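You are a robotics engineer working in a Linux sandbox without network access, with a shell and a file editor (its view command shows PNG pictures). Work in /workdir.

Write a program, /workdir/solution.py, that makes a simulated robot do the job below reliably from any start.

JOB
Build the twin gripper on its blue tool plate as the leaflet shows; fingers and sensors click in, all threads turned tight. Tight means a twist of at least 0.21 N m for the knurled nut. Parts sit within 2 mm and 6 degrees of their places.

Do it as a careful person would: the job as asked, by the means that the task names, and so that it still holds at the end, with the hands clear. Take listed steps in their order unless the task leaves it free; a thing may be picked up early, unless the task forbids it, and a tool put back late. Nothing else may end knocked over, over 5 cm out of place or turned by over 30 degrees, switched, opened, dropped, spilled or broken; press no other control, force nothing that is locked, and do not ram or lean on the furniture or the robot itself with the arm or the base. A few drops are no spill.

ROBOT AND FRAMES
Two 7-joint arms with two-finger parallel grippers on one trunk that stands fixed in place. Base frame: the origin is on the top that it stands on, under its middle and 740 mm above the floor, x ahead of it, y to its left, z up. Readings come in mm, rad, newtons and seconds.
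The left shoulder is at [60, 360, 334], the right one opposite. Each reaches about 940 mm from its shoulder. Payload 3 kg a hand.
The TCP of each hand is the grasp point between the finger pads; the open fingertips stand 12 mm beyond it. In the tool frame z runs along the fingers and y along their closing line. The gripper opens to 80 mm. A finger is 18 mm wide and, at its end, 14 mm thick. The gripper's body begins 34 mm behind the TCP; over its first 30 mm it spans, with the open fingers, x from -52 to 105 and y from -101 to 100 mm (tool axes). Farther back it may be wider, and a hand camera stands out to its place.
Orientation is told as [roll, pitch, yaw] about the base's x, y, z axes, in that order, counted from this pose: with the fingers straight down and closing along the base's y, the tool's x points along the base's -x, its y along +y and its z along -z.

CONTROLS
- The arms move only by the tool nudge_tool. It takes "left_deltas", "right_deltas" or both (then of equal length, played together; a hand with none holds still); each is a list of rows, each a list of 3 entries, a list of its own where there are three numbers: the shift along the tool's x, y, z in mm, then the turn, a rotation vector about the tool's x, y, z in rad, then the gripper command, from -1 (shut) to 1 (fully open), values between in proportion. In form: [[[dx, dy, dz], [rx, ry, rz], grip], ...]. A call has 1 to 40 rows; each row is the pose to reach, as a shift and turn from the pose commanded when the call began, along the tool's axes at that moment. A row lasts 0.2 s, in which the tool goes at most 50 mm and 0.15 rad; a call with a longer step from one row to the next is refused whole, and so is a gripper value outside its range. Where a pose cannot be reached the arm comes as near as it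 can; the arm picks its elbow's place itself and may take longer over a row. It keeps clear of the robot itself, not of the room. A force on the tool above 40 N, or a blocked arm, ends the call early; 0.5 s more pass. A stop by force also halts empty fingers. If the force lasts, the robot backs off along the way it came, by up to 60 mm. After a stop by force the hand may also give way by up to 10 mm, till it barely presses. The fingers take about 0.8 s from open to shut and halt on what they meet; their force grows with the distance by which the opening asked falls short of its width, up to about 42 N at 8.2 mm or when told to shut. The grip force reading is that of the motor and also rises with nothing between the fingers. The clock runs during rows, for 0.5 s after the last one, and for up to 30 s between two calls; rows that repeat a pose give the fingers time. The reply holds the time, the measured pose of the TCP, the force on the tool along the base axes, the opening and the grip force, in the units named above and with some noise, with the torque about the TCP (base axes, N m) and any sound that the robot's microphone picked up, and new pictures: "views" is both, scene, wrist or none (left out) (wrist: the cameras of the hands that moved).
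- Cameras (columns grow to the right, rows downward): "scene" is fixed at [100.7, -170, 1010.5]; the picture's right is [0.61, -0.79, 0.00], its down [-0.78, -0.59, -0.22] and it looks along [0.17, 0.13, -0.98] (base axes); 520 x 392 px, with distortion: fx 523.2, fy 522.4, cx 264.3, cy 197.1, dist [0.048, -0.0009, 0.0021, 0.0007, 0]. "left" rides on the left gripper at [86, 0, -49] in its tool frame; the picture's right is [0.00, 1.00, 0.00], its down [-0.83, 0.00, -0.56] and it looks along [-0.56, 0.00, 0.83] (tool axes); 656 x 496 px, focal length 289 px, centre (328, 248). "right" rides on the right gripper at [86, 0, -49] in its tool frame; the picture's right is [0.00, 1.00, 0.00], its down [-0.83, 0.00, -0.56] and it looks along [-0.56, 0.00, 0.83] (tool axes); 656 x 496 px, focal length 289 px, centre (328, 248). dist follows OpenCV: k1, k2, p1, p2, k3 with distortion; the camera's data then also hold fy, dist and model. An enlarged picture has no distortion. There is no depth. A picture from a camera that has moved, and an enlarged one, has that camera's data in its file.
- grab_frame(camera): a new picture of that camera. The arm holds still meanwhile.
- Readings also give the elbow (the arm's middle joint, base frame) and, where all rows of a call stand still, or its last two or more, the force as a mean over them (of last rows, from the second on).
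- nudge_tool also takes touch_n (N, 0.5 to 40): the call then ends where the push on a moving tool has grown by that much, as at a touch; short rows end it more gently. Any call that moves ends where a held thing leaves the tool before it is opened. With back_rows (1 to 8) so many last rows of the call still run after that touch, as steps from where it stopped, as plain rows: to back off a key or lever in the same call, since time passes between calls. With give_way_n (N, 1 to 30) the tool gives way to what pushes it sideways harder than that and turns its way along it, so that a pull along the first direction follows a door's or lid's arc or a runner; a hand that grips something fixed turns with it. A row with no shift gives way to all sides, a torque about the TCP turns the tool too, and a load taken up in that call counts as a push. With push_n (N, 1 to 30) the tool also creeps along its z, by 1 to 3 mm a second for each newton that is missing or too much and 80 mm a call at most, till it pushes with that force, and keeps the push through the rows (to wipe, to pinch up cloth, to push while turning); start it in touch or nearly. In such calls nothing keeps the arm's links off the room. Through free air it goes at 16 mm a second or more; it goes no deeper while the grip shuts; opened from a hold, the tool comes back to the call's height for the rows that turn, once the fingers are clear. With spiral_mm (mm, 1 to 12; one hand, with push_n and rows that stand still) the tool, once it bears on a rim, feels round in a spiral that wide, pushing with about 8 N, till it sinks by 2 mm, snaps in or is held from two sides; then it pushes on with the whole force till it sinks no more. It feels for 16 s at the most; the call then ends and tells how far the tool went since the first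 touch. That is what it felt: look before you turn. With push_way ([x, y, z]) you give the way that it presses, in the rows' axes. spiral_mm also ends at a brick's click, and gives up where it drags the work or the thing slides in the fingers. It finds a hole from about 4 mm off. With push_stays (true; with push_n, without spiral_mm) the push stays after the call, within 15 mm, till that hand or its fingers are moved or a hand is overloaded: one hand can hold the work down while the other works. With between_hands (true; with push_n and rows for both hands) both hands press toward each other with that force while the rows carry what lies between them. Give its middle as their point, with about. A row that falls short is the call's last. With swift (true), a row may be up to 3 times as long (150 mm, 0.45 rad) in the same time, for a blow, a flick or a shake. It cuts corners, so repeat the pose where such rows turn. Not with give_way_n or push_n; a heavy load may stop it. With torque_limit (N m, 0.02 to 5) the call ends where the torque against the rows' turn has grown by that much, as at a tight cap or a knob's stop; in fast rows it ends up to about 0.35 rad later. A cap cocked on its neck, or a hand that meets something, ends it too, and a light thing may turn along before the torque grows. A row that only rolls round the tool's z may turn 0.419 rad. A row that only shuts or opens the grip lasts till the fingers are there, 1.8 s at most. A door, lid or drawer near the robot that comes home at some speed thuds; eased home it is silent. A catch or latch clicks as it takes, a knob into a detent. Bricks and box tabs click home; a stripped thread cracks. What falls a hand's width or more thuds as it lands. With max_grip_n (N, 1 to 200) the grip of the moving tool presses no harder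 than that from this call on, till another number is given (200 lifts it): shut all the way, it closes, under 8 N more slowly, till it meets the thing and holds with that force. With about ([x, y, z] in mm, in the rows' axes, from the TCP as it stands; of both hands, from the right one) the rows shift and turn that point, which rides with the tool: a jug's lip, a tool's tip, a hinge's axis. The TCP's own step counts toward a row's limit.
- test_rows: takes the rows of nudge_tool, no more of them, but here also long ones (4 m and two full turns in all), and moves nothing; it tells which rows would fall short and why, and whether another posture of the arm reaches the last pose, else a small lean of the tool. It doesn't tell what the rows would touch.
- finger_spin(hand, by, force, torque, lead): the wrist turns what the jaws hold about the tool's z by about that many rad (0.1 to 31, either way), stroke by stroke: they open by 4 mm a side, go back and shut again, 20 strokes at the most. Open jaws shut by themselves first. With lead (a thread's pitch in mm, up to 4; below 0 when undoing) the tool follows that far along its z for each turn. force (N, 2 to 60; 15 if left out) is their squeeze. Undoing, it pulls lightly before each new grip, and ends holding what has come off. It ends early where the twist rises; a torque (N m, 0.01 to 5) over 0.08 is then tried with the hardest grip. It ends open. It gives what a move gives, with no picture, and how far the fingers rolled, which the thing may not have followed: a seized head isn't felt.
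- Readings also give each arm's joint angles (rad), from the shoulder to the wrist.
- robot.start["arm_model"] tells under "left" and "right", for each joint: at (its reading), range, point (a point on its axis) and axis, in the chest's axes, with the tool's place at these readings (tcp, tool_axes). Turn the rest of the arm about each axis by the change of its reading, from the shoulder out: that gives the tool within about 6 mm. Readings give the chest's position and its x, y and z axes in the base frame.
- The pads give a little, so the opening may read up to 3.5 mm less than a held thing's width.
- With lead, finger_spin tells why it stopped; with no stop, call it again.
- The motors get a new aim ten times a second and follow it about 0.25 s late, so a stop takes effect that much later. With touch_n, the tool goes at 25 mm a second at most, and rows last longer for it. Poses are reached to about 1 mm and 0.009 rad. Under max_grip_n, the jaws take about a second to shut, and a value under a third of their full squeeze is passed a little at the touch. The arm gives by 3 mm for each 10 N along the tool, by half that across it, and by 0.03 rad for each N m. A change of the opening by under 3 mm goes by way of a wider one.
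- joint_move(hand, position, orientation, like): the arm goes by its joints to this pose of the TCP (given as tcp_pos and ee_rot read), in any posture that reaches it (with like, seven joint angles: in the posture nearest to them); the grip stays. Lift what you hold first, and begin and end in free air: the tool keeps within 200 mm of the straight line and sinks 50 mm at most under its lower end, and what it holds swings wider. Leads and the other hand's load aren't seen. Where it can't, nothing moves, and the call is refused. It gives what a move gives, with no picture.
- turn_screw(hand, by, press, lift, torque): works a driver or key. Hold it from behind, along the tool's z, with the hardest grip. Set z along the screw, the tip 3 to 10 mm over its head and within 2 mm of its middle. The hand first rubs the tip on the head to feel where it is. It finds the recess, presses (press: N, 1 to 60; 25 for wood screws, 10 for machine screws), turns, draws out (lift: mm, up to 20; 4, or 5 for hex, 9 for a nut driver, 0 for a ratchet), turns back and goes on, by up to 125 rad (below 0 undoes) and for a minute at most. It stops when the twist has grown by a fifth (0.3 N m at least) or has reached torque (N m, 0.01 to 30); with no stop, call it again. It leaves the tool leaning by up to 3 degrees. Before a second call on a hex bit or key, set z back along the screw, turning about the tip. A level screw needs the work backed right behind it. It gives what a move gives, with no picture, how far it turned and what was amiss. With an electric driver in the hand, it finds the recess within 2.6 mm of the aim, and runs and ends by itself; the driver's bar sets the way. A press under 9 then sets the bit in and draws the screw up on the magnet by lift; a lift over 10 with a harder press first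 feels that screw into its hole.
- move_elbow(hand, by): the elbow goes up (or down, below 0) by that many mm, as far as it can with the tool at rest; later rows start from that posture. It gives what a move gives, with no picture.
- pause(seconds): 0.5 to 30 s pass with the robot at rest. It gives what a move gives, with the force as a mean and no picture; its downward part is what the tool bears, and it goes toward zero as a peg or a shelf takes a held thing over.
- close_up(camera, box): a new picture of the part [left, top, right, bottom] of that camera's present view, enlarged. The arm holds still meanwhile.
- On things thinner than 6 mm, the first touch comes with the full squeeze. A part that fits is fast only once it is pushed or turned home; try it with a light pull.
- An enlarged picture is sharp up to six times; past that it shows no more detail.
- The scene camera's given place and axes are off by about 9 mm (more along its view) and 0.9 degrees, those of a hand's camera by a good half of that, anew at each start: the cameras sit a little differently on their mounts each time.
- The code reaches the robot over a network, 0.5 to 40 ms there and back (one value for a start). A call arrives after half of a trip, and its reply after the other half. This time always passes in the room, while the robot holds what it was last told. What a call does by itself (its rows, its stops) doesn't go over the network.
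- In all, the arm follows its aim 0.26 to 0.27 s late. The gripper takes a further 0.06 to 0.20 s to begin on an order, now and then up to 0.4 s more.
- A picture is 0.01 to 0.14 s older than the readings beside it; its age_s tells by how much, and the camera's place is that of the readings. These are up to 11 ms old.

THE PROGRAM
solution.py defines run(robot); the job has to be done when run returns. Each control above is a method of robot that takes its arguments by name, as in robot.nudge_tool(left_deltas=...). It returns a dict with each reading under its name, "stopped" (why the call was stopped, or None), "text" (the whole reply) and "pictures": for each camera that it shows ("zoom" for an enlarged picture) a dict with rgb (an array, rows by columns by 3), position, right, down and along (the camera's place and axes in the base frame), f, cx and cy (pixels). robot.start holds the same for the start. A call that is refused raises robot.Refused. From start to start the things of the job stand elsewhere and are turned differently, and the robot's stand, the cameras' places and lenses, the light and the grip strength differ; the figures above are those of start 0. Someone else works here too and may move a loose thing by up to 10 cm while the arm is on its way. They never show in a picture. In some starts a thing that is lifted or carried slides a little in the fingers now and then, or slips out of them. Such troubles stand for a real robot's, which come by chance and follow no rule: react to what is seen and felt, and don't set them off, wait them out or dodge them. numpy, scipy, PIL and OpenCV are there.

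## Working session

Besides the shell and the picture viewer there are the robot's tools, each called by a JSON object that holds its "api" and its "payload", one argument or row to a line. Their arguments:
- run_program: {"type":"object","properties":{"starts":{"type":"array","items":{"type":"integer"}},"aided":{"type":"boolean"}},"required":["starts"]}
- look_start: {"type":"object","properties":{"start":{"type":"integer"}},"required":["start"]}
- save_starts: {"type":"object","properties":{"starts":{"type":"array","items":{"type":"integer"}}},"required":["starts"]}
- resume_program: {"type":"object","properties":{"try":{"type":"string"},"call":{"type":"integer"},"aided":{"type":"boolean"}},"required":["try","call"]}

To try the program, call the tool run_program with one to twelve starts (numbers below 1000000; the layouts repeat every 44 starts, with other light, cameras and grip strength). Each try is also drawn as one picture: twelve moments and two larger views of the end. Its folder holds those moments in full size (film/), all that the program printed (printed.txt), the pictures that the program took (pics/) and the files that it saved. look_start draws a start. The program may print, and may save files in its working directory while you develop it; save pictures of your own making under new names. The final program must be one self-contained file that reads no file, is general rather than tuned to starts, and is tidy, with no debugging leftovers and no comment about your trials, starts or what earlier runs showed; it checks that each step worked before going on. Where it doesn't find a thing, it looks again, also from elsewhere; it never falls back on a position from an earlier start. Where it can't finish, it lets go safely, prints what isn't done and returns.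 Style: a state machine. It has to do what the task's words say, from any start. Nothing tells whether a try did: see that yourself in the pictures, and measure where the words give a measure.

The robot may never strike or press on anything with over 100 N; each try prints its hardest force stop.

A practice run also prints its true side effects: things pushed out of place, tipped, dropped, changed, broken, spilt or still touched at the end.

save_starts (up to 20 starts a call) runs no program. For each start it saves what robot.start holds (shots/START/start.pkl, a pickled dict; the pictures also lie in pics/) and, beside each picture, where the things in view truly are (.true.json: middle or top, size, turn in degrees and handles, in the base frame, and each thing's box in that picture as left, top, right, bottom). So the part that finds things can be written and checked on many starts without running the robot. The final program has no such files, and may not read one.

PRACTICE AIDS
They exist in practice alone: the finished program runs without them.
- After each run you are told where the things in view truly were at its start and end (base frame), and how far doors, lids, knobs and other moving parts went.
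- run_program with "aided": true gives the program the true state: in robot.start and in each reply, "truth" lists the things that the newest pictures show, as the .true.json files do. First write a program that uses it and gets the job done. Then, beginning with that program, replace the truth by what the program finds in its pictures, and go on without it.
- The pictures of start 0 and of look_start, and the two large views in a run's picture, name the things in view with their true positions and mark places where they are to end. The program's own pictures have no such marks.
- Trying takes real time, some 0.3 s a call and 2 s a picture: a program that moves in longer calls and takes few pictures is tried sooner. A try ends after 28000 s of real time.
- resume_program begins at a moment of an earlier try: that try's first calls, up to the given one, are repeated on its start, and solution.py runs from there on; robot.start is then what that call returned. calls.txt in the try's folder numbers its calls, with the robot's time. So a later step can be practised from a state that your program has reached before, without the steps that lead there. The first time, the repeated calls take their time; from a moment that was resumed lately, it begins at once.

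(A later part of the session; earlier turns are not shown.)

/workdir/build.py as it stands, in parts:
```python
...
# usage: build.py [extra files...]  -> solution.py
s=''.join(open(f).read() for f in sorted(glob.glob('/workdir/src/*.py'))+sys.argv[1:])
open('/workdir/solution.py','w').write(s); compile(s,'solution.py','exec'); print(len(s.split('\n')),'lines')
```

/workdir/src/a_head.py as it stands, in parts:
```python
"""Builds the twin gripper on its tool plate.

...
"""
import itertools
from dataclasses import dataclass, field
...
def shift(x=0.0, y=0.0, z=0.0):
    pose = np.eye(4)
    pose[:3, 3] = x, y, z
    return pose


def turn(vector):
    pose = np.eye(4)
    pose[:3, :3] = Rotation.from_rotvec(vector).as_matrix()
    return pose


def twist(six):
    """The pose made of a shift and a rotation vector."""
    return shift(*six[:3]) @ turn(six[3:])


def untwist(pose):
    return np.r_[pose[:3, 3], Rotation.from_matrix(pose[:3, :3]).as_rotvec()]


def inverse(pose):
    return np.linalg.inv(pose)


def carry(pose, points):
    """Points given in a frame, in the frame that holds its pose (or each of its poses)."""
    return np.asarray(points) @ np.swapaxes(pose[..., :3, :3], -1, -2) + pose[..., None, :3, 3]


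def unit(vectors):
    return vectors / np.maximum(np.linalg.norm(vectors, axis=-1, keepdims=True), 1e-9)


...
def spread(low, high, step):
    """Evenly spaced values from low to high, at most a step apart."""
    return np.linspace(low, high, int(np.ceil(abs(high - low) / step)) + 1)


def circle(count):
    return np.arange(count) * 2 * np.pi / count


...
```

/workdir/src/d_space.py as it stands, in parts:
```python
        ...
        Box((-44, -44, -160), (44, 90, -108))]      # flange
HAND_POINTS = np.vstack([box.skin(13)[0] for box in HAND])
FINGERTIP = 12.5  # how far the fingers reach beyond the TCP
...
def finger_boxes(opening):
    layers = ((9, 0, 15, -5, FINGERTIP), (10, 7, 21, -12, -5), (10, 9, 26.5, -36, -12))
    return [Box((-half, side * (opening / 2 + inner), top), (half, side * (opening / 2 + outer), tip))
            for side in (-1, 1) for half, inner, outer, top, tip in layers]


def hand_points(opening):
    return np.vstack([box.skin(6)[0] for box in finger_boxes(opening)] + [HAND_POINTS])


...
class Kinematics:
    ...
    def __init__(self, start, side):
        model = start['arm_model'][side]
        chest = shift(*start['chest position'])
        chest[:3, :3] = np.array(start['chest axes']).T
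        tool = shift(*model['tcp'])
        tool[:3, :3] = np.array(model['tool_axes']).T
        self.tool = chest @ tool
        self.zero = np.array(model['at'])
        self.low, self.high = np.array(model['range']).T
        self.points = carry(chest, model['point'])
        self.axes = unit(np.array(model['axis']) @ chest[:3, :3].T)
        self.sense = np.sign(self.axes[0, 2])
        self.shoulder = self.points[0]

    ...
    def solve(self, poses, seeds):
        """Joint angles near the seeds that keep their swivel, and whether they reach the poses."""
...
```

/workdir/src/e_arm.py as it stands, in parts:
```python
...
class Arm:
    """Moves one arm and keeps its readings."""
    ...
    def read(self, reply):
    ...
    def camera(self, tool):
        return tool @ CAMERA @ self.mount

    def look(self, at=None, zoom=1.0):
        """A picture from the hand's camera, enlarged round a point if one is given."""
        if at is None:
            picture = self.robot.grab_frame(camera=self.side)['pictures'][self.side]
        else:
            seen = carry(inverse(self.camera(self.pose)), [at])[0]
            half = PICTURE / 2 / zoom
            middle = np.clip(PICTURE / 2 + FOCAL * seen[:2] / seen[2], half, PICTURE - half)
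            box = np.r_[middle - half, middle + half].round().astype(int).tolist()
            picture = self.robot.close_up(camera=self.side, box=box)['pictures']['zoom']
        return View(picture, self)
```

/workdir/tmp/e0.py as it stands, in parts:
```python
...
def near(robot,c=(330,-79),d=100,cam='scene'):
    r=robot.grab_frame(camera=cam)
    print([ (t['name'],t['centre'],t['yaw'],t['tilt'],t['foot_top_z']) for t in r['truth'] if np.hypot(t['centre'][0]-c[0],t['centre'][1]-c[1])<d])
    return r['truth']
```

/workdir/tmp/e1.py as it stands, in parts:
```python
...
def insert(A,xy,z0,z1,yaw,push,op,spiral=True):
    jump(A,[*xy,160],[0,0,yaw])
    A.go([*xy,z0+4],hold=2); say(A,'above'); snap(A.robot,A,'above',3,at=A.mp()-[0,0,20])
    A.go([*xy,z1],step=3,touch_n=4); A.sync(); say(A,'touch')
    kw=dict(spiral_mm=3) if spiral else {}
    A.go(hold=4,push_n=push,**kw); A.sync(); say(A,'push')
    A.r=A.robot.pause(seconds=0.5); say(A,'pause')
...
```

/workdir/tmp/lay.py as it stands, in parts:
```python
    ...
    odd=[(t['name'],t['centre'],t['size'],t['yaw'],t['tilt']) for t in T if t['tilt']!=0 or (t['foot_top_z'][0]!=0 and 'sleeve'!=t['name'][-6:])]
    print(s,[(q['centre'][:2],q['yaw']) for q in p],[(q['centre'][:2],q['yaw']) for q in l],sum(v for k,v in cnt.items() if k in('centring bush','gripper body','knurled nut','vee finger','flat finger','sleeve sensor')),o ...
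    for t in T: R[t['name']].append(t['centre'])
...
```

```bash
cd /workdir; ls -la --time-style=full-iso runs/014*/log.pkl | cut -c25-
```

```text
 7726451 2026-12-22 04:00:22.188856157 +0000 runs/014_start12/log.pkl
 5750570 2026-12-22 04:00:01.192857100 +0000 runs/014_start13/log.pkl
 7933918 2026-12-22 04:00:23.752856087 +0000 runs/014_start16/log.pkl
 7501464 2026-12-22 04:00:23.824856083 +0000 runs/014_start19/log.pkl
 7876766 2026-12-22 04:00:58.328854534 +0000 runs/014_start21/log.pkl
 7889516 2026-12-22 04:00:49.220854943 +0000 runs/014_start38/log.pkl
 6887264 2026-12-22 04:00:28.976855852 +0000 runs/014_start4/log.pkl
 7475905 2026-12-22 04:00:25.344856015 +0000 runs/014_start40/log.pkl
 8304813 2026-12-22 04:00:51.952854820 +0000 runs/014_start46/log.pkl
 5995034 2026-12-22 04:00:14.624856497 +0000 runs/014_start47/log.pkl
```

```bash
cd /workdir
cat > src/b_shapes.py <<'EOF'


# ---------------------------------------------------------------- shapes

def line(a, b, step):
    """Samples of a straight edge: rows of a point and the edge's direction there."""
    a, b = np.asarray(a, float), np.asarray(b, float)
    count = max(1, round(np.linalg.norm(b - a) / step))
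    points = a + (b - a) * ((np.arange(count) + 0.5) / count)[:, None]
    return np.hstack([points, np.tile(unit(b - a), (count, 1))])


def ring(x, y, z, radius, step):
    angle = circle(max(10, round(2 * np.pi * radius / step)))
    cos, sin, flat = np.cos(angle), np.sin(angle), np.zeros_like(angle)
    return np.c_[x + radius * cos, y + radius * sin, z + flat, -sin, cos, flat]


def across_slab(start, way, low, high):
    """Between which shares of its way a ray is within the bounds."""
    way = np.where(abs(way) < 1e-9, 1e-9, way)
    a, b = (low - start) / way, (high - start) / way
    return np.minimum(a, b), np.maximum(a, b)


class Box:
    """A block; one without thickness is a mark on a face."""

    def __init__(self, a, b, paint=None):
        self.low, self.high = np.minimum(a, b).astype(float), np.maximum(a, b).astype(float)
        self.paint = paint
        self.flat = (self.high - self.low).min() == 0
        self.corners = np.array(list(itertools.product(*zip(self.low, self.high))))

    def holds(self, points, margin=0.0):
        return ((points >= self.low - margin) & (points <= self.high + margin)).all(-1)

    def blocks(self, points, eye):
        enter, leave = across_slab(points, eye - points, self.low + 0.2, self.high - 0.2)
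        return np.maximum(enter.max(-1), 0) < np.minimum(leave.min(-1), 1)

    def skin(self, step):
        """Points on the faces, with their normals."""
        faces = []
        for axis, (level, sign) in itertools.product(range(3), ((self.low, -1), (self.high, 1))):
            lines = [spread(low, high, step) for low, high in zip(self.low, self.high)]
            lines[axis] = level[axis:axis + 1]
            face = np.stack(np.meshgrid(*lines), -1).reshape(-1, 3)
            faces.append(np.hstack([face, np.tile(sign * np.eye(3)[axis], (len(face), 1))]))
        return np.vstack(faces)

    def inner(self, depth):
        """The same shape with its faces' borders left out by so much."""
        depth = np.minimum(depth, (self.high - self.low) / 2)
        return Box(self.low + depth, self.high - depth), depth

    def edges(self, step):
        corners = np.unique(self.corners, axis=0)
        return np.vstack([line(a, b, step) for a, b in itertools.combinations(corners, 2)
                          if np.count_nonzero(a - b) == 1])

    def outline(self, eye, step):
        return np.zeros((0, 6))


class Rod:
    """An upright cylinder with chamfered ends; one without height is a round mark."""

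    def __init__(self, radius, bottom, top, paint=None, at=(0, 0), chamfer=0.0):
        self.radius, self.bottom, self.top, self.chamfer = radius, bottom, top, chamfer
        self.at, self.paint, self.flat = np.array(at, float), paint, bottom == top

    def holds(self, points, margin=0.0):
        return ((np.linalg.norm(points[..., :2] - self.at, axis=-1) <= self.radius + margin)
                & (points[..., 2] >= self.bottom - margin) & (points[..., 2] <= self.top + margin))

    def blocks(self, points, eye):
        way = eye - points
        enter, leave = across_slab(points[:, 2], way[:, 2], self.bottom + 0.2, self.top - 0.2)
        enter, leave = np.maximum(enter, 0), np.minimum(leave, 1)
        offset, way = points[:, :2] - self.at, way[:, :2]
        nearest = np.clip(-(offset * way).sum(1) / ((way ** 2).sum(1) + 1e-9), enter, leave)
        return (enter < leave) & (np.linalg.norm(offset + nearest[:, None] * way, axis=1) < self.radius - 0.2)

    def skin(self, step):
        faces = []
        for z in spread(self.bottom, self.top, step):
            rim = ring(*self.at, z, self.radius, step)
            faces.append(np.hstack([rim[:, :3], np.cross(rim[:, 3:], Z)]))
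        for (z, sign), radius in itertools.product(((self.bottom, -1), (self.top, 1)),
                                                   spread(0, self.radius, step)[1:]):
            rim = ring(*self.at, z, radius, step)
            faces.append(np.hstack([rim[:, :3], np.tile(sign * Z, (len(rim), 1))]))
        return np.vstack(faces)

    def inner(self, depth):
        depth = np.array([depth, depth, min(depth, (self.top - self.bottom) / 2)])
        return Rod(self.radius - depth[0], self.bottom + depth[2], self.top - depth[2], at=self.at), depth

    def edges(self, step):
        return np.vstack([ring(*self.at, z, self.radius, step)
                          for z in {self.bottom + self.chamfer, self.top - self.chamfer}])

    def outline(self, eye, step):
        """The two lines along which the side turns away from the eye."""
        offset = eye[:2] - self.at
        if self.flat or np.linalg.norm(offset) < 3 * self.radius:
            return np.zeros((0, 6))
        angles = np.arctan2(offset[1], offset[0]) + np.arccos(self.radius / np.linalg.norm(offset)) * np.r_[-1, 1]
        feet = self.at + self.radius * np.c_[np.cos(angles), np.sin(angles)]
        return np.vstack([line((*foot, self.bottom + 1), (*foot, self.top - 1), step) for foot in feet])


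PAINTS = ('mat', 'grey', 'dark', 'blue', 'green', 'orange', 'yellow', 'brass')


class Kind:
    """The shape of one sort of thing, with the samples by which pictures are matched to it."""

    def __init__(self, name, shapes, rests=(np.eye(4),), step=2.0, rounded=False):
        self.name, self.shapes, self.step, self.rounded = name, shapes, step, rounded
        self.solids = [shape for shape in shapes if not shape.flat]
        self.points = np.vstack([solid.skin(1.9)[:, :3] for solid in self.solids])
        self.coarse = np.vstack([solid.skin(9)[:, :3] for solid in self.solids])
        self.middle = (self.points.min(0) + self.points.max(0)) / 2
        self.radius = np.linalg.norm(self.points - self.middle, axis=1).max()
        self.rests = [self.on_table(rest) for rest in rests]
        self.edges = np.vstack([self.creases(shape) for shape in shapes])
        self.patches = np.vstack([self.painted(shape) for shape in shapes if shape.paint])

    def on_table(self, pose):
        """The pose with the thing's middle over the origin and its lowest point at zero."""
        x, y, _ = carry(pose, [self.middle])[0]
        return shift(-x, -y, -carry(pose, self.points)[:, 2].min()) @ pose

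    def holds(self, points, margin=0.0):
        return np.any([solid.holds(points, margin) for solid in self.solids], axis=0)

    def blocks(self, points, eye):
        return np.any([solid.blocks(points, eye) for solid in self.solids], axis=0)

    def creases(self, shape):
        """A shape's edges, less those where it runs flush into another one."""
        edges = shape.edges(self.step)
        if shape.flat or isinstance(shape, Rod):
            return edges
        first = np.roll(edges[:, 3:], 1, axis=1)
        second = np.roll(first, 1, axis=1)
        filled = sum(self.holds(edges[:, :3] + 0.2 * (a * first + b * second)).astype(int)
                     for a, b in itertools.product((-1, 1), repeat=2))
        return edges[filled % 2 == 1]

    def painted(self, shape):
        """Rows of a point on the open surface, its normal and the number of its paint."""
        inner, depth = shape.inner(1.3)
        skin = inner.skin(1.5 * self.step)
        skin[:, :3] += skin[:, 3:] * depth
        keep = ~self.holds(skin[:, :3] + 0.5 * skin[:, 3:])
        if shape.flat:
            keep &= self.holds(skin[:, :3] - 0.5 * skin[:, 3:]) & (abs(skin[:, 3:]) @ depth == 0)
        else:
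            for mark in self.shapes:
                keep &= ~(mark.flat & mark.holds(skin[:, :3], 1.0))
        return np.c_[skin[keep], np.full(keep.sum(), PAINTS.index(shape.paint))]

    def visible_edges(self, eye):
        edges = np.vstack([self.edges] + [solid.outline(eye, self.step) for solid in self.solids])
        rays = unit(eye - edges[:, :3])
        return edges[~self.blocks(edges[:, :3] + 1.2 * rays, eye) & (abs((rays * edges[:, 3:]).sum(1)) < 0.95)]

    def visible_patches(self, eye):
        facing = (unit(eye - self.patches[:, :3]) * self.patches[:, 3:6]).sum(1)
        patches, facing = self.patches[facing > 0.25], facing[facing > 0.25]
        seen = ~self.blocks(patches[:, :3], eye)
        return patches[seen], facing[seen]


def finger(name, paint, side):
    """A finger whose blade stands on the given side (in x) of its base."""
    shapes = [Box((-4.5, -4.5, 0), (4.5, 4.5, 9), 'grey'), Box((-8, -8, 9), (8, 8, 21), paint),
              Box((0, -8, 21), (8 * side, 8, 53), paint)]
    rests = [np.eye(4), turn(np.pi / 2 * X), turn(-np.pi / 2 * X), turn(side * np.pi / 2 * Y),
             turn(-side * (np.pi / 2 + 0.245) * Y), turn(np.pi * X)]
    return Kind(name, shapes, rests)


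SIDES = (-1, 1)
PLATE = Kind('tool plate', [
    Box((-90, -60, 0), (90, 60, 12), 'blue'), Box((-25, -53, 12), (25, -39, 12), 'grey'),
    *[Rod(4, 12, 27, at=(52 * side, -42), chamfer=1.0) for side in SIDES],
    *[Rod(radius, 12, 12, at=(52 * side, y)) for side in SIDES for radius, y in ((7, 12), (5, 47))]], step=4.0)
BUSH = Kind('centring bush', [
    Rod(6, 0, 19, 'brass', chamfer=1.0), Rod(3, 19, 19, 'dark'), Rod(3, 0, 0, 'dark')],
    [np.eye(4), turn(np.pi / 2 * X)], step=1.5, rounded=True)
BODY = Kind('gripper body', [
    Box((-23, -14, 0), (23, 14, 46), 'grey'), Box((-14, -68, 0), (14, -14, 8), 'grey'),
    *[Box((2.5 * side, -11, 46), (22.5 * side, 11, 58), 'grey') for side in SIDES],
    *[Box((7.2 * side, -5.3, 58), (17.8 * side, 5.3, 58), 'dark') for side in SIDES],
    Box((-23, -14, 18), (23, -14, 28), 'dark'), Rod(4.6, 8, 8, at=(0, -54))],
    [np.eye(4), turn(np.pi / 2 * Y), turn(-np.pi / 2 * Y), turn(-np.pi / 2 * X), turn(np.pi * X),
     turn(0.72 * X)], step=3.0)
NUT = Kind('knurled nut', [
    Rod(14, 5.7, 16, 'grey', chamfer=0.6), Rod(9, 0, 5.7, 'grey'), Rod(4.3, 16, 16), Rod(4.3, 0, 0)],
    [np.eye(4), turn(np.pi * X), turn(np.pi / 2 * X)], rounded=True)
SENSOR = Kind('sleeve sensor', [
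    Rod(4, 0, 8.2, 'grey', chamfer=0.6), Rod(8.4, 8.2, 12.4, 'grey'), Rod(6, 12.4, 32.3, 'grey'),
    Rod(7, 32.3, 58, 'yellow', chamfer=0.4)],
    [np.eye(4), turn(1.6 * X), turn(np.pi * X)], rounded=True)
VEE = finger('vee finger', 'green', 1)
FLAT = finger('flat finger', 'orange', -1)
EOF
sed -i 's/box.skin(13)\[0\]/box.skin(13)[:, :3]/; s/box.skin(6)\[0\]/box.skin(6)[:, :3]/' src/d_space.py
cat > src/c_vision.py <<'EOF'


# ---------------------------------------------------------------- pictures

PICTURE = np.array([656.0, 496.0])
FOCAL = 289.0
CAMERA = shift(86, 0, -49) @ turn(-0.595 * Y) @ turn(np.pi / 2 * Z)  # in the tool frame


def edge_field(image, floor):
    """Per pixel the clear edge that runs there, as cos and sin of twice its normal's angle."""
    dx, dy = (cv2.Sobel(image, cv2.CV_32F, *order, scale=1 / 8) for order in ((1, 0), (0, 1)))
    xx, yy, xy = (cv2.GaussianBlur((a * b).sum(2), (0, 0), 0.6) for a, b in ((dx, dx), (dy, dy), (dx, dy)))
    return np.dstack([xx - yy, 2 * xy]) / (xx + yy + floor ** 2)[..., None]


def sample(image, pixels):
    """An image's values at an array of pixels; zero outside of it."""
    flat = pixels.reshape(-1, 2).astype(np.float32)
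    padded = np.resize(flat, (len(flat) // 1000 + 1, 1000, 2))
    values = cv2.remap(image, padded, None, cv2.INTER_LINEAR)
    return values.reshape(-1, *image.shape[2:])[:len(flat)].reshape(pixels.shape[:-1] + image.shape[2:])


class View:
    """One picture of a hand camera."""

    def __init__(self, picture, arm):
        self.arm, self.tool, self.opening = arm, arm.pose, arm.width
        self.rgb = picture['rgb']
        self.focal, self.centre = picture['f'], np.array([picture['cx'], picture['cy']]) - 0.5
        self.reported = shift(*picture['position'])
        axes = np.array([picture['right'], picture['down'], picture['along']]).T
        self.reported[:3, :3] = Rotation.from_matrix(axes).as_matrix()

    @property
    def pose(self):
        return self.reported @ self.arm.mount

    @property
    def eye(self):
        return self.pose[:3, 3]

    def project(self, points):
        seen = carry(inverse(self.pose), points)
        return seen[..., :2] / np.maximum(seen[..., 2:], 1) * self.focal + self.centre

    def scale(self, point):
        """Pixels per mm at a point."""
        return self.focal / max((point - self.eye) @ self.pose[:3, 2], 1)

    @functools.cached_property
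    def tone(self):
        return cv2.GaussianBlur(np.sqrt(self.rgb.astype(np.float32)), (0, 0), 0.6)

    @functools.cached_property
    def free(self):
        """One where the picture is not covered by the hand's own fingers."""
        mask = np.ones(self.rgb.shape[:2], np.uint8)
        for box in finger_boxes(self.opening):
            corners = box.corners + 1.5 * np.sign(box.corners - box.corners.mean(0))
            hull = cv2.convexHull(self.project(carry(self.tool, corners)).round().astype(np.int32))
            cv2.fillConvexPoly(mask, hull, 0)
        return cv2.erode(mask, np.ones((5, 5), np.uint8), borderValue=0)

    def sees(self, points, others=()):
        """Which points show in the picture, with other things standing in the way."""
        seen = sample(self.free, self.project(points)) > 0
        for other in others:
            if seen.any():
                to_other = inverse(other.pose)
                seen[seen] = ~other.kind.blocks(carry(to_other, points[seen]), carry(to_other, [self.eye])[0])
        return seen

    def edges_of(self, kind, pose, others=()):
        """The edge samples of a thing that show in this picture, in its own frame."""
        edges = kind.visible_edges(carry(inverse(pose), [self.eye])[0])
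        points = carry(pose, edges[:, :3])
        return edges[self.sees(points + 1.2 * unit(self.eye - points), others)]

    def find_edges(self, points, directions, reach):
        """For each edge sample a plane through the eye and the picture's nearest edge, and a weight."""
        normals = unit(np.cross(points - self.eye, directions))
        pixel = 1 / self.scale(points.mean(0))
        reach = max(reach, 1.3 * pixel)
        step = max(0.5 * pixel, reach / 12)
        offsets = np.arange(-np.ceil(reach / step) - 2, np.ceil(reach / step) + 3) * step
        grid = points[:, None] + normals[:, None] * offsets[:, None]
        profile = np.mean([sample(self.tone, self.project(grid + along * directions[:, None]))
                           for along in (-0.6, 0, 0.6)], axis=0)
        slope = np.linalg.norm(profile[:, 2:] - profile[:, :-2], axis=2)
        before, here, after = slope[:, :-2], slope[:, 1:-1], slope[:, 2:]
        offsets = offsets[2:-2]
        appeal = np.where((here >= before) & (here > after), np.sqrt(here), 0) * np.exp(-(offsets / reach) ** 2)
        best = np.arange(len(points)), appeal.argmax(1)
        bend = np.maximum(2 * here[best] - before[best] - after[best], 1e-6)
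        offset = offsets[best[1]] + step * np.clip((after[best] - before[best]) / bend / 2, -0.5, 0.5)
        weight = (appeal[best] > 0) * here[best] ** 2 / (here[best] ** 2 + 0.5 ** 2)
        return unit(np.cross(points + normals * offset[:, None] - self.eye, directions)), weight


def fit(kind, views, model, spreads, reaches, others=()):
    """The numbers for which model(numbers, view), a pose, lays a thing's edges on the pictures'."""
    spreads = np.asarray(spreads, float)
    numbers = np.zeros(len(spreads))
    for reach in reaches:
        found = []
        for view in views:
            pose = model(numbers, view)
            edges = view.edges_of(kind, pose, others)
            if len(edges) > 5:
                points = carry(pose, edges[:, :3])
                normals, weights = view.find_edges(points, edges[:, 3:] @ pose[:3, :3].T, reach)
                slopes = [((carry(model(numbers + 1e-3 * change, view), edges[:, :3]) - points) * normals).sum(1)
                          for change in np.diag(spreads)]
                noise = np.full(len(points), np.hypot(0.15, 0.4 / view.scale(points.mean(0))))
                found.append(np.c_[((points - view.eye) * normals).sum(1), weights, noise, 1e3 * np.array(slopes).T])
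        if not found:
            break
        found = np.vstack(found)
        (misses, weights, noise), slopes = found[:, :3].T, found[:, 3:]
        step = np.zeros(len(spreads))
        for _ in range(5):
            trust = weights / noise ** 2 / (1 + ((misses + slopes @ step) / np.maximum(noise, reach / 4)) ** 2) / 6
            step = -np.linalg.solve(slopes.T @ (slopes * trust[:, None]) + np.eye(len(spreads)),
                                    slopes.T @ (misses * trust) + numbers / spreads)
        numbers = numbers + step * spreads
    return numbers
EOF
sed -i 's/^import itertools/import functools\nimport itertools/' src/a_head.py
cat > tmp/data.py <<'EOF'
import sys,pickle,glob,time; sys.path.insert(0,'/workdir')
import numpy as np,cv2
src=''.join(open(f).read() for f in sorted(glob.glob('/workdir/src/*.py')))
open('/workdir/tmp/lib.py','w').write(src)
from lib import *
np.set_printoptions(suppress=True, precision=2, linewidth=200)
KINDS_BY_NAME={k.name:k for k in (PLATE,BUSH,BODY,NUT,SENSOR,VEE,FLAT)}
class Fake:
    Refused=Exception
def load(path):
    log=pickle.load(open(f'/workdir/runs/{path}/log.pkl','rb'))
    f=Fake(); f.start=log[0][2]; arms={s:Arm(f,s) for s in('left','right')}; arms['left'].other,arms['right'].other=arms['right'],arms['left']
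    views=[];T={}
    for i,(name,kw,r,tag) in enumerate(log):
        if not isinstance(r,dict): continue
        for t in r.get('truth') or []: T[t['name'],tuple(t['centre'])]=t
        if 'left_tcp_pos' in r:
            for a in arms.values(): a.read(r)
        if name in('grab_frame','close_up'):
            p=dict(list(r['pictures'].values())[0]); p['rgb']=cv2.imdecode(np.frombuffer(p['rgb'],np.uint8),1)
            v=View(p,arms[kw['camera']]); v.tag=tag; v.truth=r.get('truth'); v.n=i; views.append(v)
    return arms,views,list(T.values())
def true_pose(t):
    k=KINDS_BY_NAME[t['name']]
    return shift(t['centre'][0],t['centre'][1],t['foot_top_z'][0])@turn(np.radians(t['yaw'])*Z)@k.rests[0]
def overlay(v,items,at=None,size=None,out=240,others=()):
    im=v.rgb[:,:,::-1]
    if at is None: M=np.array([[1,0,0],[0,1,0.]]); dim=(656,496)
    else:
        u=v.project([at])[0]; s=out/(size*v.scale(np.array(at))); M=np.array([[s,0,out/2-s*u[0]],[0,s,out/2-s*u[1]]]); dim=(out,out)
    im=cv2.warpAffine(im,M,dim,flags=cv2.INTER_CUBIC)
    for k,pose in items:
        e=v.edges_of(k,pose,others)
        for u in v.project(carry(pose,e[:,:3]))@M[:,:2].T+M[:,2]: cv2.circle(im,tuple((u*16).round().astype(int)),10,(255,0,255),-1,cv2.LINE_AA,4)
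    return im[::-1,::-1].copy()
def sheet(ims,cols,name='/workdir/tmp/a.png'):
    ims=list(ims)+[ims[0]*0]*(-len(ims)%cols)
    cv2.imwrite(name,np.vstack([np.hstack(ims[i:i+cols]) for i in range(0,len(ims),cols)]))
SETS=['013_start0','013_start30']+[f'014_start{s}' for s in (19,21,38,12,4,40,47,13,16,46)]
EOF
cat > tmp/t2.py <<'EOF'
from data import *
out={}
for path in SETS:
    arms,views,T=load(path); t0=time.time()
    P0=true_pose([t for t in T if t['name']=='tool plate'][0])
    def model(x,v):
        i=0 if v.arm.side=='left' else 6
        return v.pose@inverse(twist(x[i:i+6]))@inverse(v.pose)@P0@twist([x[12],x[13],0,0,0,x[14]])
    sp=[6,6,12,.015,.015,.015]*2+[5,5,.05]
    x=fit(PLATE,views,model,sp,[16,12,8,5,3,2,1.2,1,1])
    print(path,x[:3],x[3:6]*57.3,x[6:9],x[9:12]*57.3,x[12:14],round(x[14]*57.3,2),round(time.time()-t0,1))
    arms['left'].mount=twist(x[:6]); arms['right'].mount=twist(x[6:12]); P=P0@twist([x[12],x[13],0,0,0,x[14]])
    out[path]=(x,P)
    r=[fit(PLATE,[v],lambda x,v:P@twist([x[0],x[1],0,0,0,x[2]]),[3,3,.03],[3,1.5,1])[:2] for v in views if len(v.edges_of(PLATE,P))>150]
    print('    per view',np.linalg.norm(r,axis=1))
pickle.dump(out,open('cal.pkl','wb'))
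EOF
cd tmp && python t2.py
```

```text
013_start0 [1.88 2.   3.21] [-0.34  0.38  0.27] [ 1.18 -2.08 21.4 ] [-0.24 -0.11 -0.07] [-0.47 -0.79] 0.32 0.8
    per view [0.14 0.28 0.31 0.48 0.87 0.28 0.41 0.24 0.15 0.49 0.15 0.51 0.56 0.56 0.62 0.42]
013_start30 [ 5.38 -5.93  2.54] [0.52 0.14 0.05] [-0.53  0.98 -1.61] [-0.07 -0.35  0.13] [-0.73 -0.04] 0.1 0.6
    per view [0.32 0.09 0.3  0.27 0.5  0.62 0.24 0.39 0.42 0.52 0.03 0.26 0.11 0.39]
014_start19 [2.03 0.89 3.18] [-0.3   0.54  0.06] [ 2.56  1.39 -1.42] [ 0.01  0.49 -0.46] [-0.89  0.63] 0.02 0.5
    per view [0.03 0.48 0.27 0.41 0.32 0.2  0.1  0.21 0.14 0.17]
014_start21 [-4.32  0.82  1.58] [ 0.37 -0.56 -0.21] [  1.61   8.2  -11.29] [ 0.28 -0.79 -0.72] [ 0.5  -0.22] -0.37 0.7
    per view [0.25 0.16 0.4  0.31 0.22 0.05 0.15 0.74 0.32 0.3  0.16 0.54 0.17 0.34]
014_start38 [  3.42  -1.06 -12.93] [-0.16 -0.07 -0.5 ] [ 2.93  0.49 -8.  ] [-0.46  0.36  0.25] [-0.37  0.31] -0.05 0.7
    per view [0.23 0.21 0.38 0.24 0.45 0.21 0.27 0.06 0.32 0.94 0.84 0.32 0.33 0.22 0.17 0.12]
014_start12 [-1.64 -4.7  -6.31] [0.83 0.2  0.22] [ 2.17 -2.5  -3.84] [-0.42  0.31 -0.26] [0.21 0.33] -0.29 0.7
    per view [0.69 0.09 0.31 0.67 0.28 0.21 0.55 0.08 0.28 0.18 0.36 0.2  0.85 0.44 0.5  0.47]
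014_start4 [ 1.88 -1.37 12.47] [-0.58  0.46 -0.12] [ 2.32  1.48 -1.77] [-0.97 -0.16 -0.01] [-0.02  0.45] 0.48 0.6
    per view [0.33 0.4  0.41 0.72 0.26 0.23 0.35 0.39 0.15 0.25 0.62 0.15]
014_start40 [-0.37  2.88  3.81] [-0.23 -0.12  0.16] [ -3.64   5.75 -15.21] [0.74 0.   0.14] [ 0.29 -0.69] -0.15 0.6
    per view [0.58 0.25 0.44 0.97 0.04 0.41 0.65 0.21 1.21 0.18 0.2  0.05 0.02]
014_start47 [4.39 2.17 7.19] [-0.03 -0.25  0.16] [-0.63  2.97 -1.71] [-0.52 -0.14  0.42] [-0.07  0.55] 0.16 0.4
    per view [0.37 0.19 0.37 0.05 0.09 0.28 0.09 0.07 0.1 ]
014_start13 [-7.99 -0.48 -7.91] [-0.36  0.17 -0.37] [-1.52 -1.19  0.63] [-0.15  0.4  -0.49] [ 0.38 -0.15] -0.5 0.4
    per view [0.16 0.13 0.15 0.41 0.32 0.04 0.04]
014_start16 [ -1.08   4.84 -11.47] [-0.31 -0.03 -0.22] [ 1.55 -2.37 -0.9 ] [-0.    0.14  0.17] [0.12 0.23] -0.53 0.7
    per view [0.41 0.55 0.15 0.15 0.19 0.45 0.1  0.16 0.11 0.18 0.28 0.22 0.66 0.19 0.06 0.38 0.51]
014_start46 [-1.81 -0.68  2.46] [-0.1   0.27  0.11] [ 2.65  6.43 -5.32] [ 0.33  0.26 -0.22] [-0.27 -0.33] -0.43 0.7
    per view [0.2  0.34 0.4  0.09 0.41 0.06 0.33 0.2  0.44 0.69 0.78 0.25 0.25 0.17 0.57]
```

```bash
cd /workdir/tmp && cat > t3.py <<'EOF'
from data import *
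import collections
c=collections.Counter()
for s in range(46):
    st=pickle.load(open(f'/workdir/shots/{s}/start.pkl','rb'))
    for a in ('left','right'):
        p=st['pictures'][a]; c[tuple(sorted(p)),p['rgb'].shape,p['f'],p['cx'],p['cy']]+=1
print(list(c.items())[:3],len(c), {k[0] for k in c}, min(k[2] for k in c),max(k[2] for k in c)); print({k:v for k,v in p.items() if k!='rgb'})
cal=pickle.load(open('cal.pkl','rb'))
path='013_start0'; arms,views,T=load(path); x,P=cal[path]
arms['left'].mount=twist(x[:6]); arms['right'].mount=twist(x[6:12])
ims=[]
for v in views:
    if len(v.edges_of(PLATE,P))>150:
        r=fit(PLATE,[v],lambda x,v:P@twist([x[0],x[1],0,0,0,x[2]]),[3,3,.03],[3,1.5,1])
        print(v.tag,v.arm.side,r[:2],round(r[2]*57.3,2),v.eye.round(),round(v.focal))
        if v.tag=='calib': ims.append(overlay(v,[(PLATE,P)],P[:3,3],220,500))
sheet(ims[:6],3)
EOF
python t3.py
```

```text
[((('age_s', 'along', 'cx', 'cy', 'down', 'f', 'position', 'rgb', 'right'), (496, 656, 3), 288.9, 328.0, 248.0), 92)] 1 {('age_s', 'along', 'cx', 'cy', 'down', 'f', 'position', 'rgb', 'right')} 288.9 288.9
{'position': array([ 416.2, -447.1,  310.8]), 'right': array([-0.,  1., -0.]), 'down': array([0.83, 0.  , 0.56]), 'along': array([ 0.56, -0.  , -0.83]), 'f': 288.9, 'cx': 328.0, 'cy': 248.0, 'age_s': 0.035}
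survey left [0.14 0.01] 0.02 [451.  23. 357.] 289
survey left [-0.1  -0.26] 0.0 [452. 232. 357.] 289
survey left [0.2  0.24] 0.01 [223. 162. 356.] 289
survey left [0.37 0.31] -0.02 [173.  22. 356.] 289
survey right [-0.61 -0.15] -0.12 [ 218. -167.  338.] 289
survey right [-0.27  0.07] -0.02 [ 449. -187.  338.] 289
survey right [-0.01 -0.41] 0.15 [ 448. -398.  339.] 289
survey right [-0.12  0.21] -0.11 [ 269. -357.  338.] 289
calib right [-0.01 -0.15] -0.05 [ 224. -109.  236.] 578
calib right [-0.45 -0.23] -0.03 [ 297. -183.  236.] 578
calib right [-0.1  -0.11] 0.01 [ 435. -112.  237.] 578
calib right [-0.27 -0.44] -0.01 [376.  68. 234.] 578
calib left [0.54 0.16] -0.0 [223. -44. 255.] 578
calib left [0.49 0.34] 0.05 [ 363. -188.  255.] 578
calib left [0.46 0.42] 0.05 [ 483. -128.  251.] 578
calib left [0.28 0.32] 0.02 [380.  74. 251.] 578
```

View /workdir/tmp/a.png

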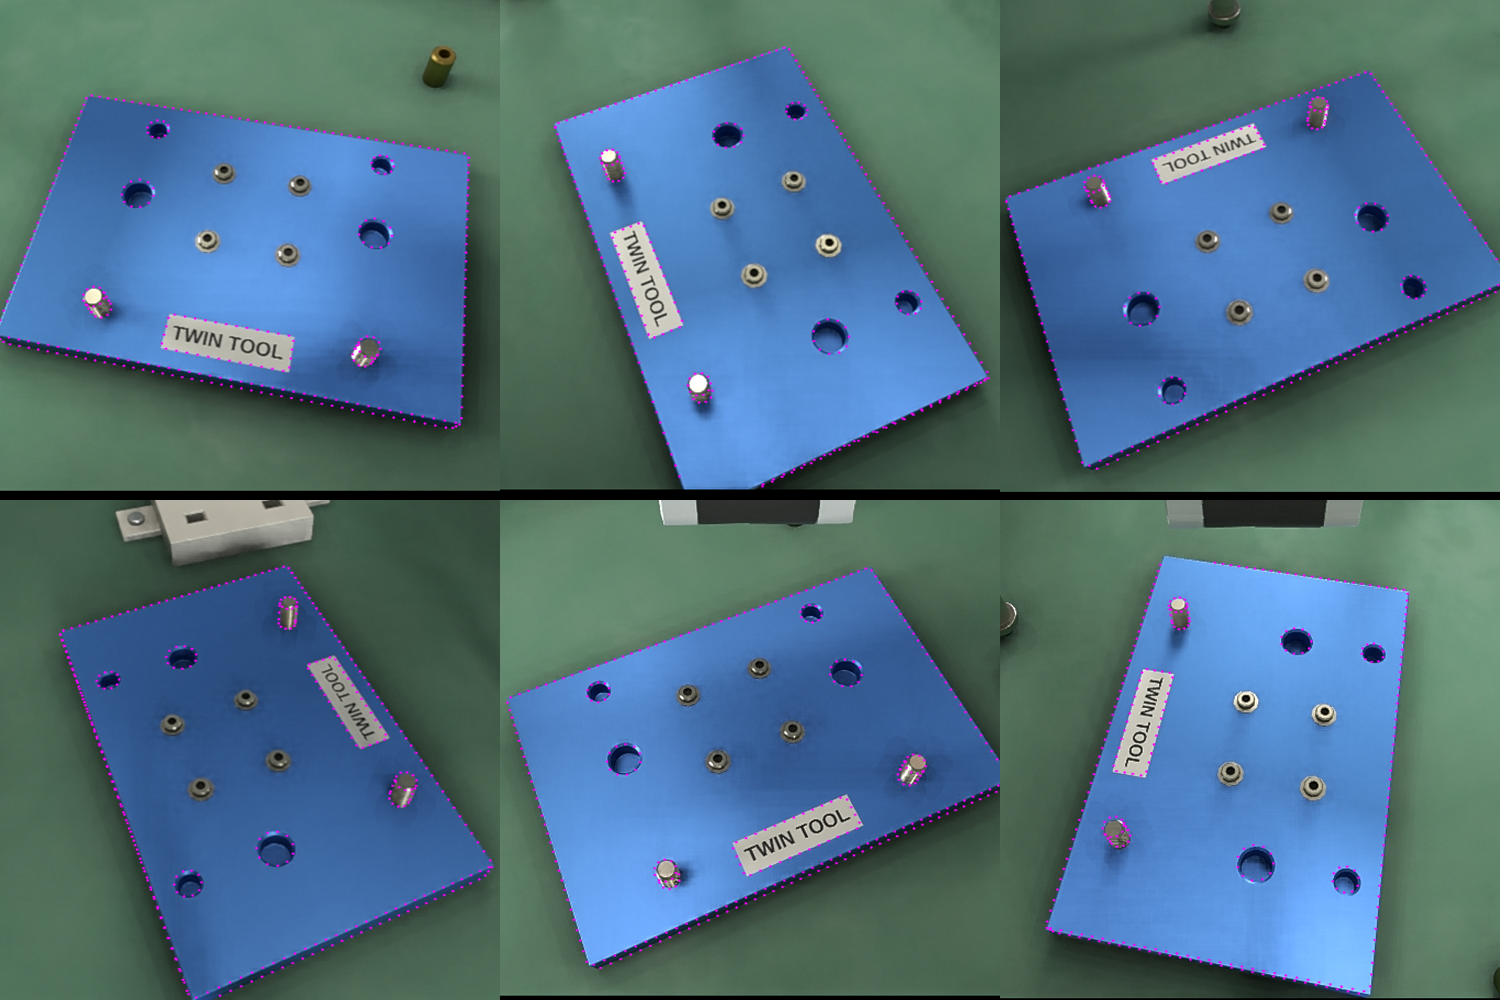

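```bash
cd /workdir/tmp && cat > t3.py <<'EOF'
from data import *
cal=pickle.load(open('cal.pkl','rb'))
for path in SETS[:4]+SETS[-2:]:
    arms,views,T=load(path); x0,P0=cal[path]
    for s in arms:
        V=[v for v in views if v.arm.side==s]
        D=np.array([np.r_[(v.reported@inverse(CAMERA))[:3,3]-v.tool[:3,3],untwist(inverse(v.tool)@v.reported@inverse(CAMERA))*[1,1,1,57.3,57.3,57.3],untwist(v.reported@inverse(CAMERA)@inverse(v.tool))[3:]*57.3] for v in V])
        print(path,s,'base',D[:,:3].mean(0),D[:,:3].std(0),'tool',D[:,3:6].std(0),'rot tool',D[:,6:9].mean(0),D[:,6:9].std(0),'rot base',D[:,9:].std(0))
        arms[s].mount=twist(x0[:6] if s=='left' else x0[6:12])
        def model(x,v): return v.pose@inverse(twist(x[:6]))@inverse(v.pose)@P0@twist(x[6:])
        for sp in ([2,2,1e-3,1e-6,1e-6,.02],[2,2,2,1e-6,1e-6,.02],[2,2,2,.005,.005,.02]):
            x=fit(PLATE,V,model,[3,3,3,.01,.01,.01]+sp,[2,1.2,1,1])
            m=arms[s].mount; arms[s].mount=m@twist(x[:6]); P=P0@twist(x[6:])
            r=[fit(PLATE,[v],lambda x,v:P@twist([x[0],x[1],0,0,0,x[2]]),[3,3,.03],[1.5,1])[:2] for v in V if len(v.edges_of(PLATE,P))>150]
            arms[s].mount=m
            print('     ',x[:3],x[6:9],x[9:]*57.3,np.linalg.norm(r,axis=1))
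EOF
python t3.py
```

```text
013_start0 left base [ 0.47  0.12 -0.  ] [0.19 0.18 0.22] tool [0.3  0.2  0.13] rot tool [-0.04 -0.04  0.04] [0.08 0.1  0.03] rot base [0.08 0.06 0.05]
      [0.8  0.18 0.44] [ 0.45  0.31 -0.  ] [-0.    0.    0.05] [0.07 0.28 0.25 0.15 0.11 0.07 0.06 0.04]
      [0.8  0.07 0.54] [ 0.45  0.3  -0.12] [-0.    0.    0.05] [0.08 0.28 0.24 0.14 0.11 0.07 0.07 0.03]
      [0.74 0.11 0.49] [ 0.45  0.27 -0.1 ] [-0.13  0.01  0.05] [0.08 0.29 0.25 0.17 0.11 0.07 0.07 0.03]
013_start0 right base [-0.29  0.62  0.05] [0.19 0.18 0.19] tool [0.44 0.53 0.27] rot tool [ 0.02 -0.07  0.05] [0.05 0.1  0.03] rot base [0.09 0.08 0.02]
      [ 0.68  0.48 -0.24] [-0.25 -0.25  0.  ] [-0.    0.   -0.04] [0.33 0.23 0.38 0.33 0.14 0.29 0.31 0.06]
      [ 0.67  0.68 -0.44] [-0.26 -0.25  0.22] [-0.    0.   -0.02] [0.29 0.2  0.4  0.33 0.14 0.28 0.32 0.06]
      [ 0.72  0.76 -0.48] [-0.26 -0.29  0.19] [-0.25  0.01 -0.03] [0.27 0.22 0.45 0.34 0.14 0.28 0.31 0.05]
013_start30 left base [ 0.09 -0.51 -0.02] [0.22 0.09 0.16] tool [0.33 0.36 0.16] rot tool [ 0.02 -0.13  0.09] [0.06 0.06 0.03] rot base [0.07 0.11 0.03]
      [0.14 0.19 0.  ] [-0.03  0.13 -0.  ] [ 0.    0.   -0.06] [0.45 0.07 0.23 0.27 0.41 0.19 0.15 0.14 0.28]
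      [0.14 0.11 0.07] [-0.03  0.13 -0.07] [ 0.    0.   -0.05] [0.42 0.06 0.22 0.26 0.43 0.19 0.14 0.14 0.28]
      [0.17 0.09 0.12] [-0.02  0.16 -0.13] [ 0.13  0.05 -0.06] [0.42 0.07 0.27 0.23 0.44 0.19 0.15 0.16 0.25]
013_start30 right base [ 0.7  -0.07  0.17] [0.18 0.13 0.19] tool [0.46 0.28 0.26] rot tool [-0.03 -0.18  0.09] [0.05 0.03 0.04] rot base [0.08 0.09 0.05]
      [-0.6  -2.45 -0.4 ] [-0.01 -0.76 -0.  ] [ 0.    0.   -0.08] [0.23 0.06 0.33 0.07 0.06]
      [-0.67 -2.68 -0.14] [ 0.03 -0.74 -0.28] [ 0.    0.   -0.08] [0.21 0.06 0.33 0.07 0.07]
      [-0.74 -2.81 -0.1 ] [ 0.05 -0.72 -0.36] [ 0.1   0.06 -0.08] [0.19 0.04 0.31 0.07 0.07]
014_start19 left base [-0.36  0.21 -0.03] [0.14 0.17 0.16] tool [0.12 0.19 0.13] rot tool [ 0.01 -0.06  0.01] [0.04 0.02 0.03] rot base [0.04 0.02 0.04]Traceback (most recent call last):
  File "/workdir/tmp/t3.py", line 16, in <module>
    print('     ',x[:3],x[6:9],x[9:]*57.3,np.linalg.norm(r,axis=1))
                                          ~~~~~~~~~~~~~~^^^^^^^^^^
    return sqrt(add.reduce(s, axis=axis, keepdims=keepdims))
                ~~~~~~~~~~^^^^^^^^^^^^^^^^^^^^^^^^^^^^^^^^^
numpy.exceptions.AxisError: axis 1 is out of bounds for array of dimension 1
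```

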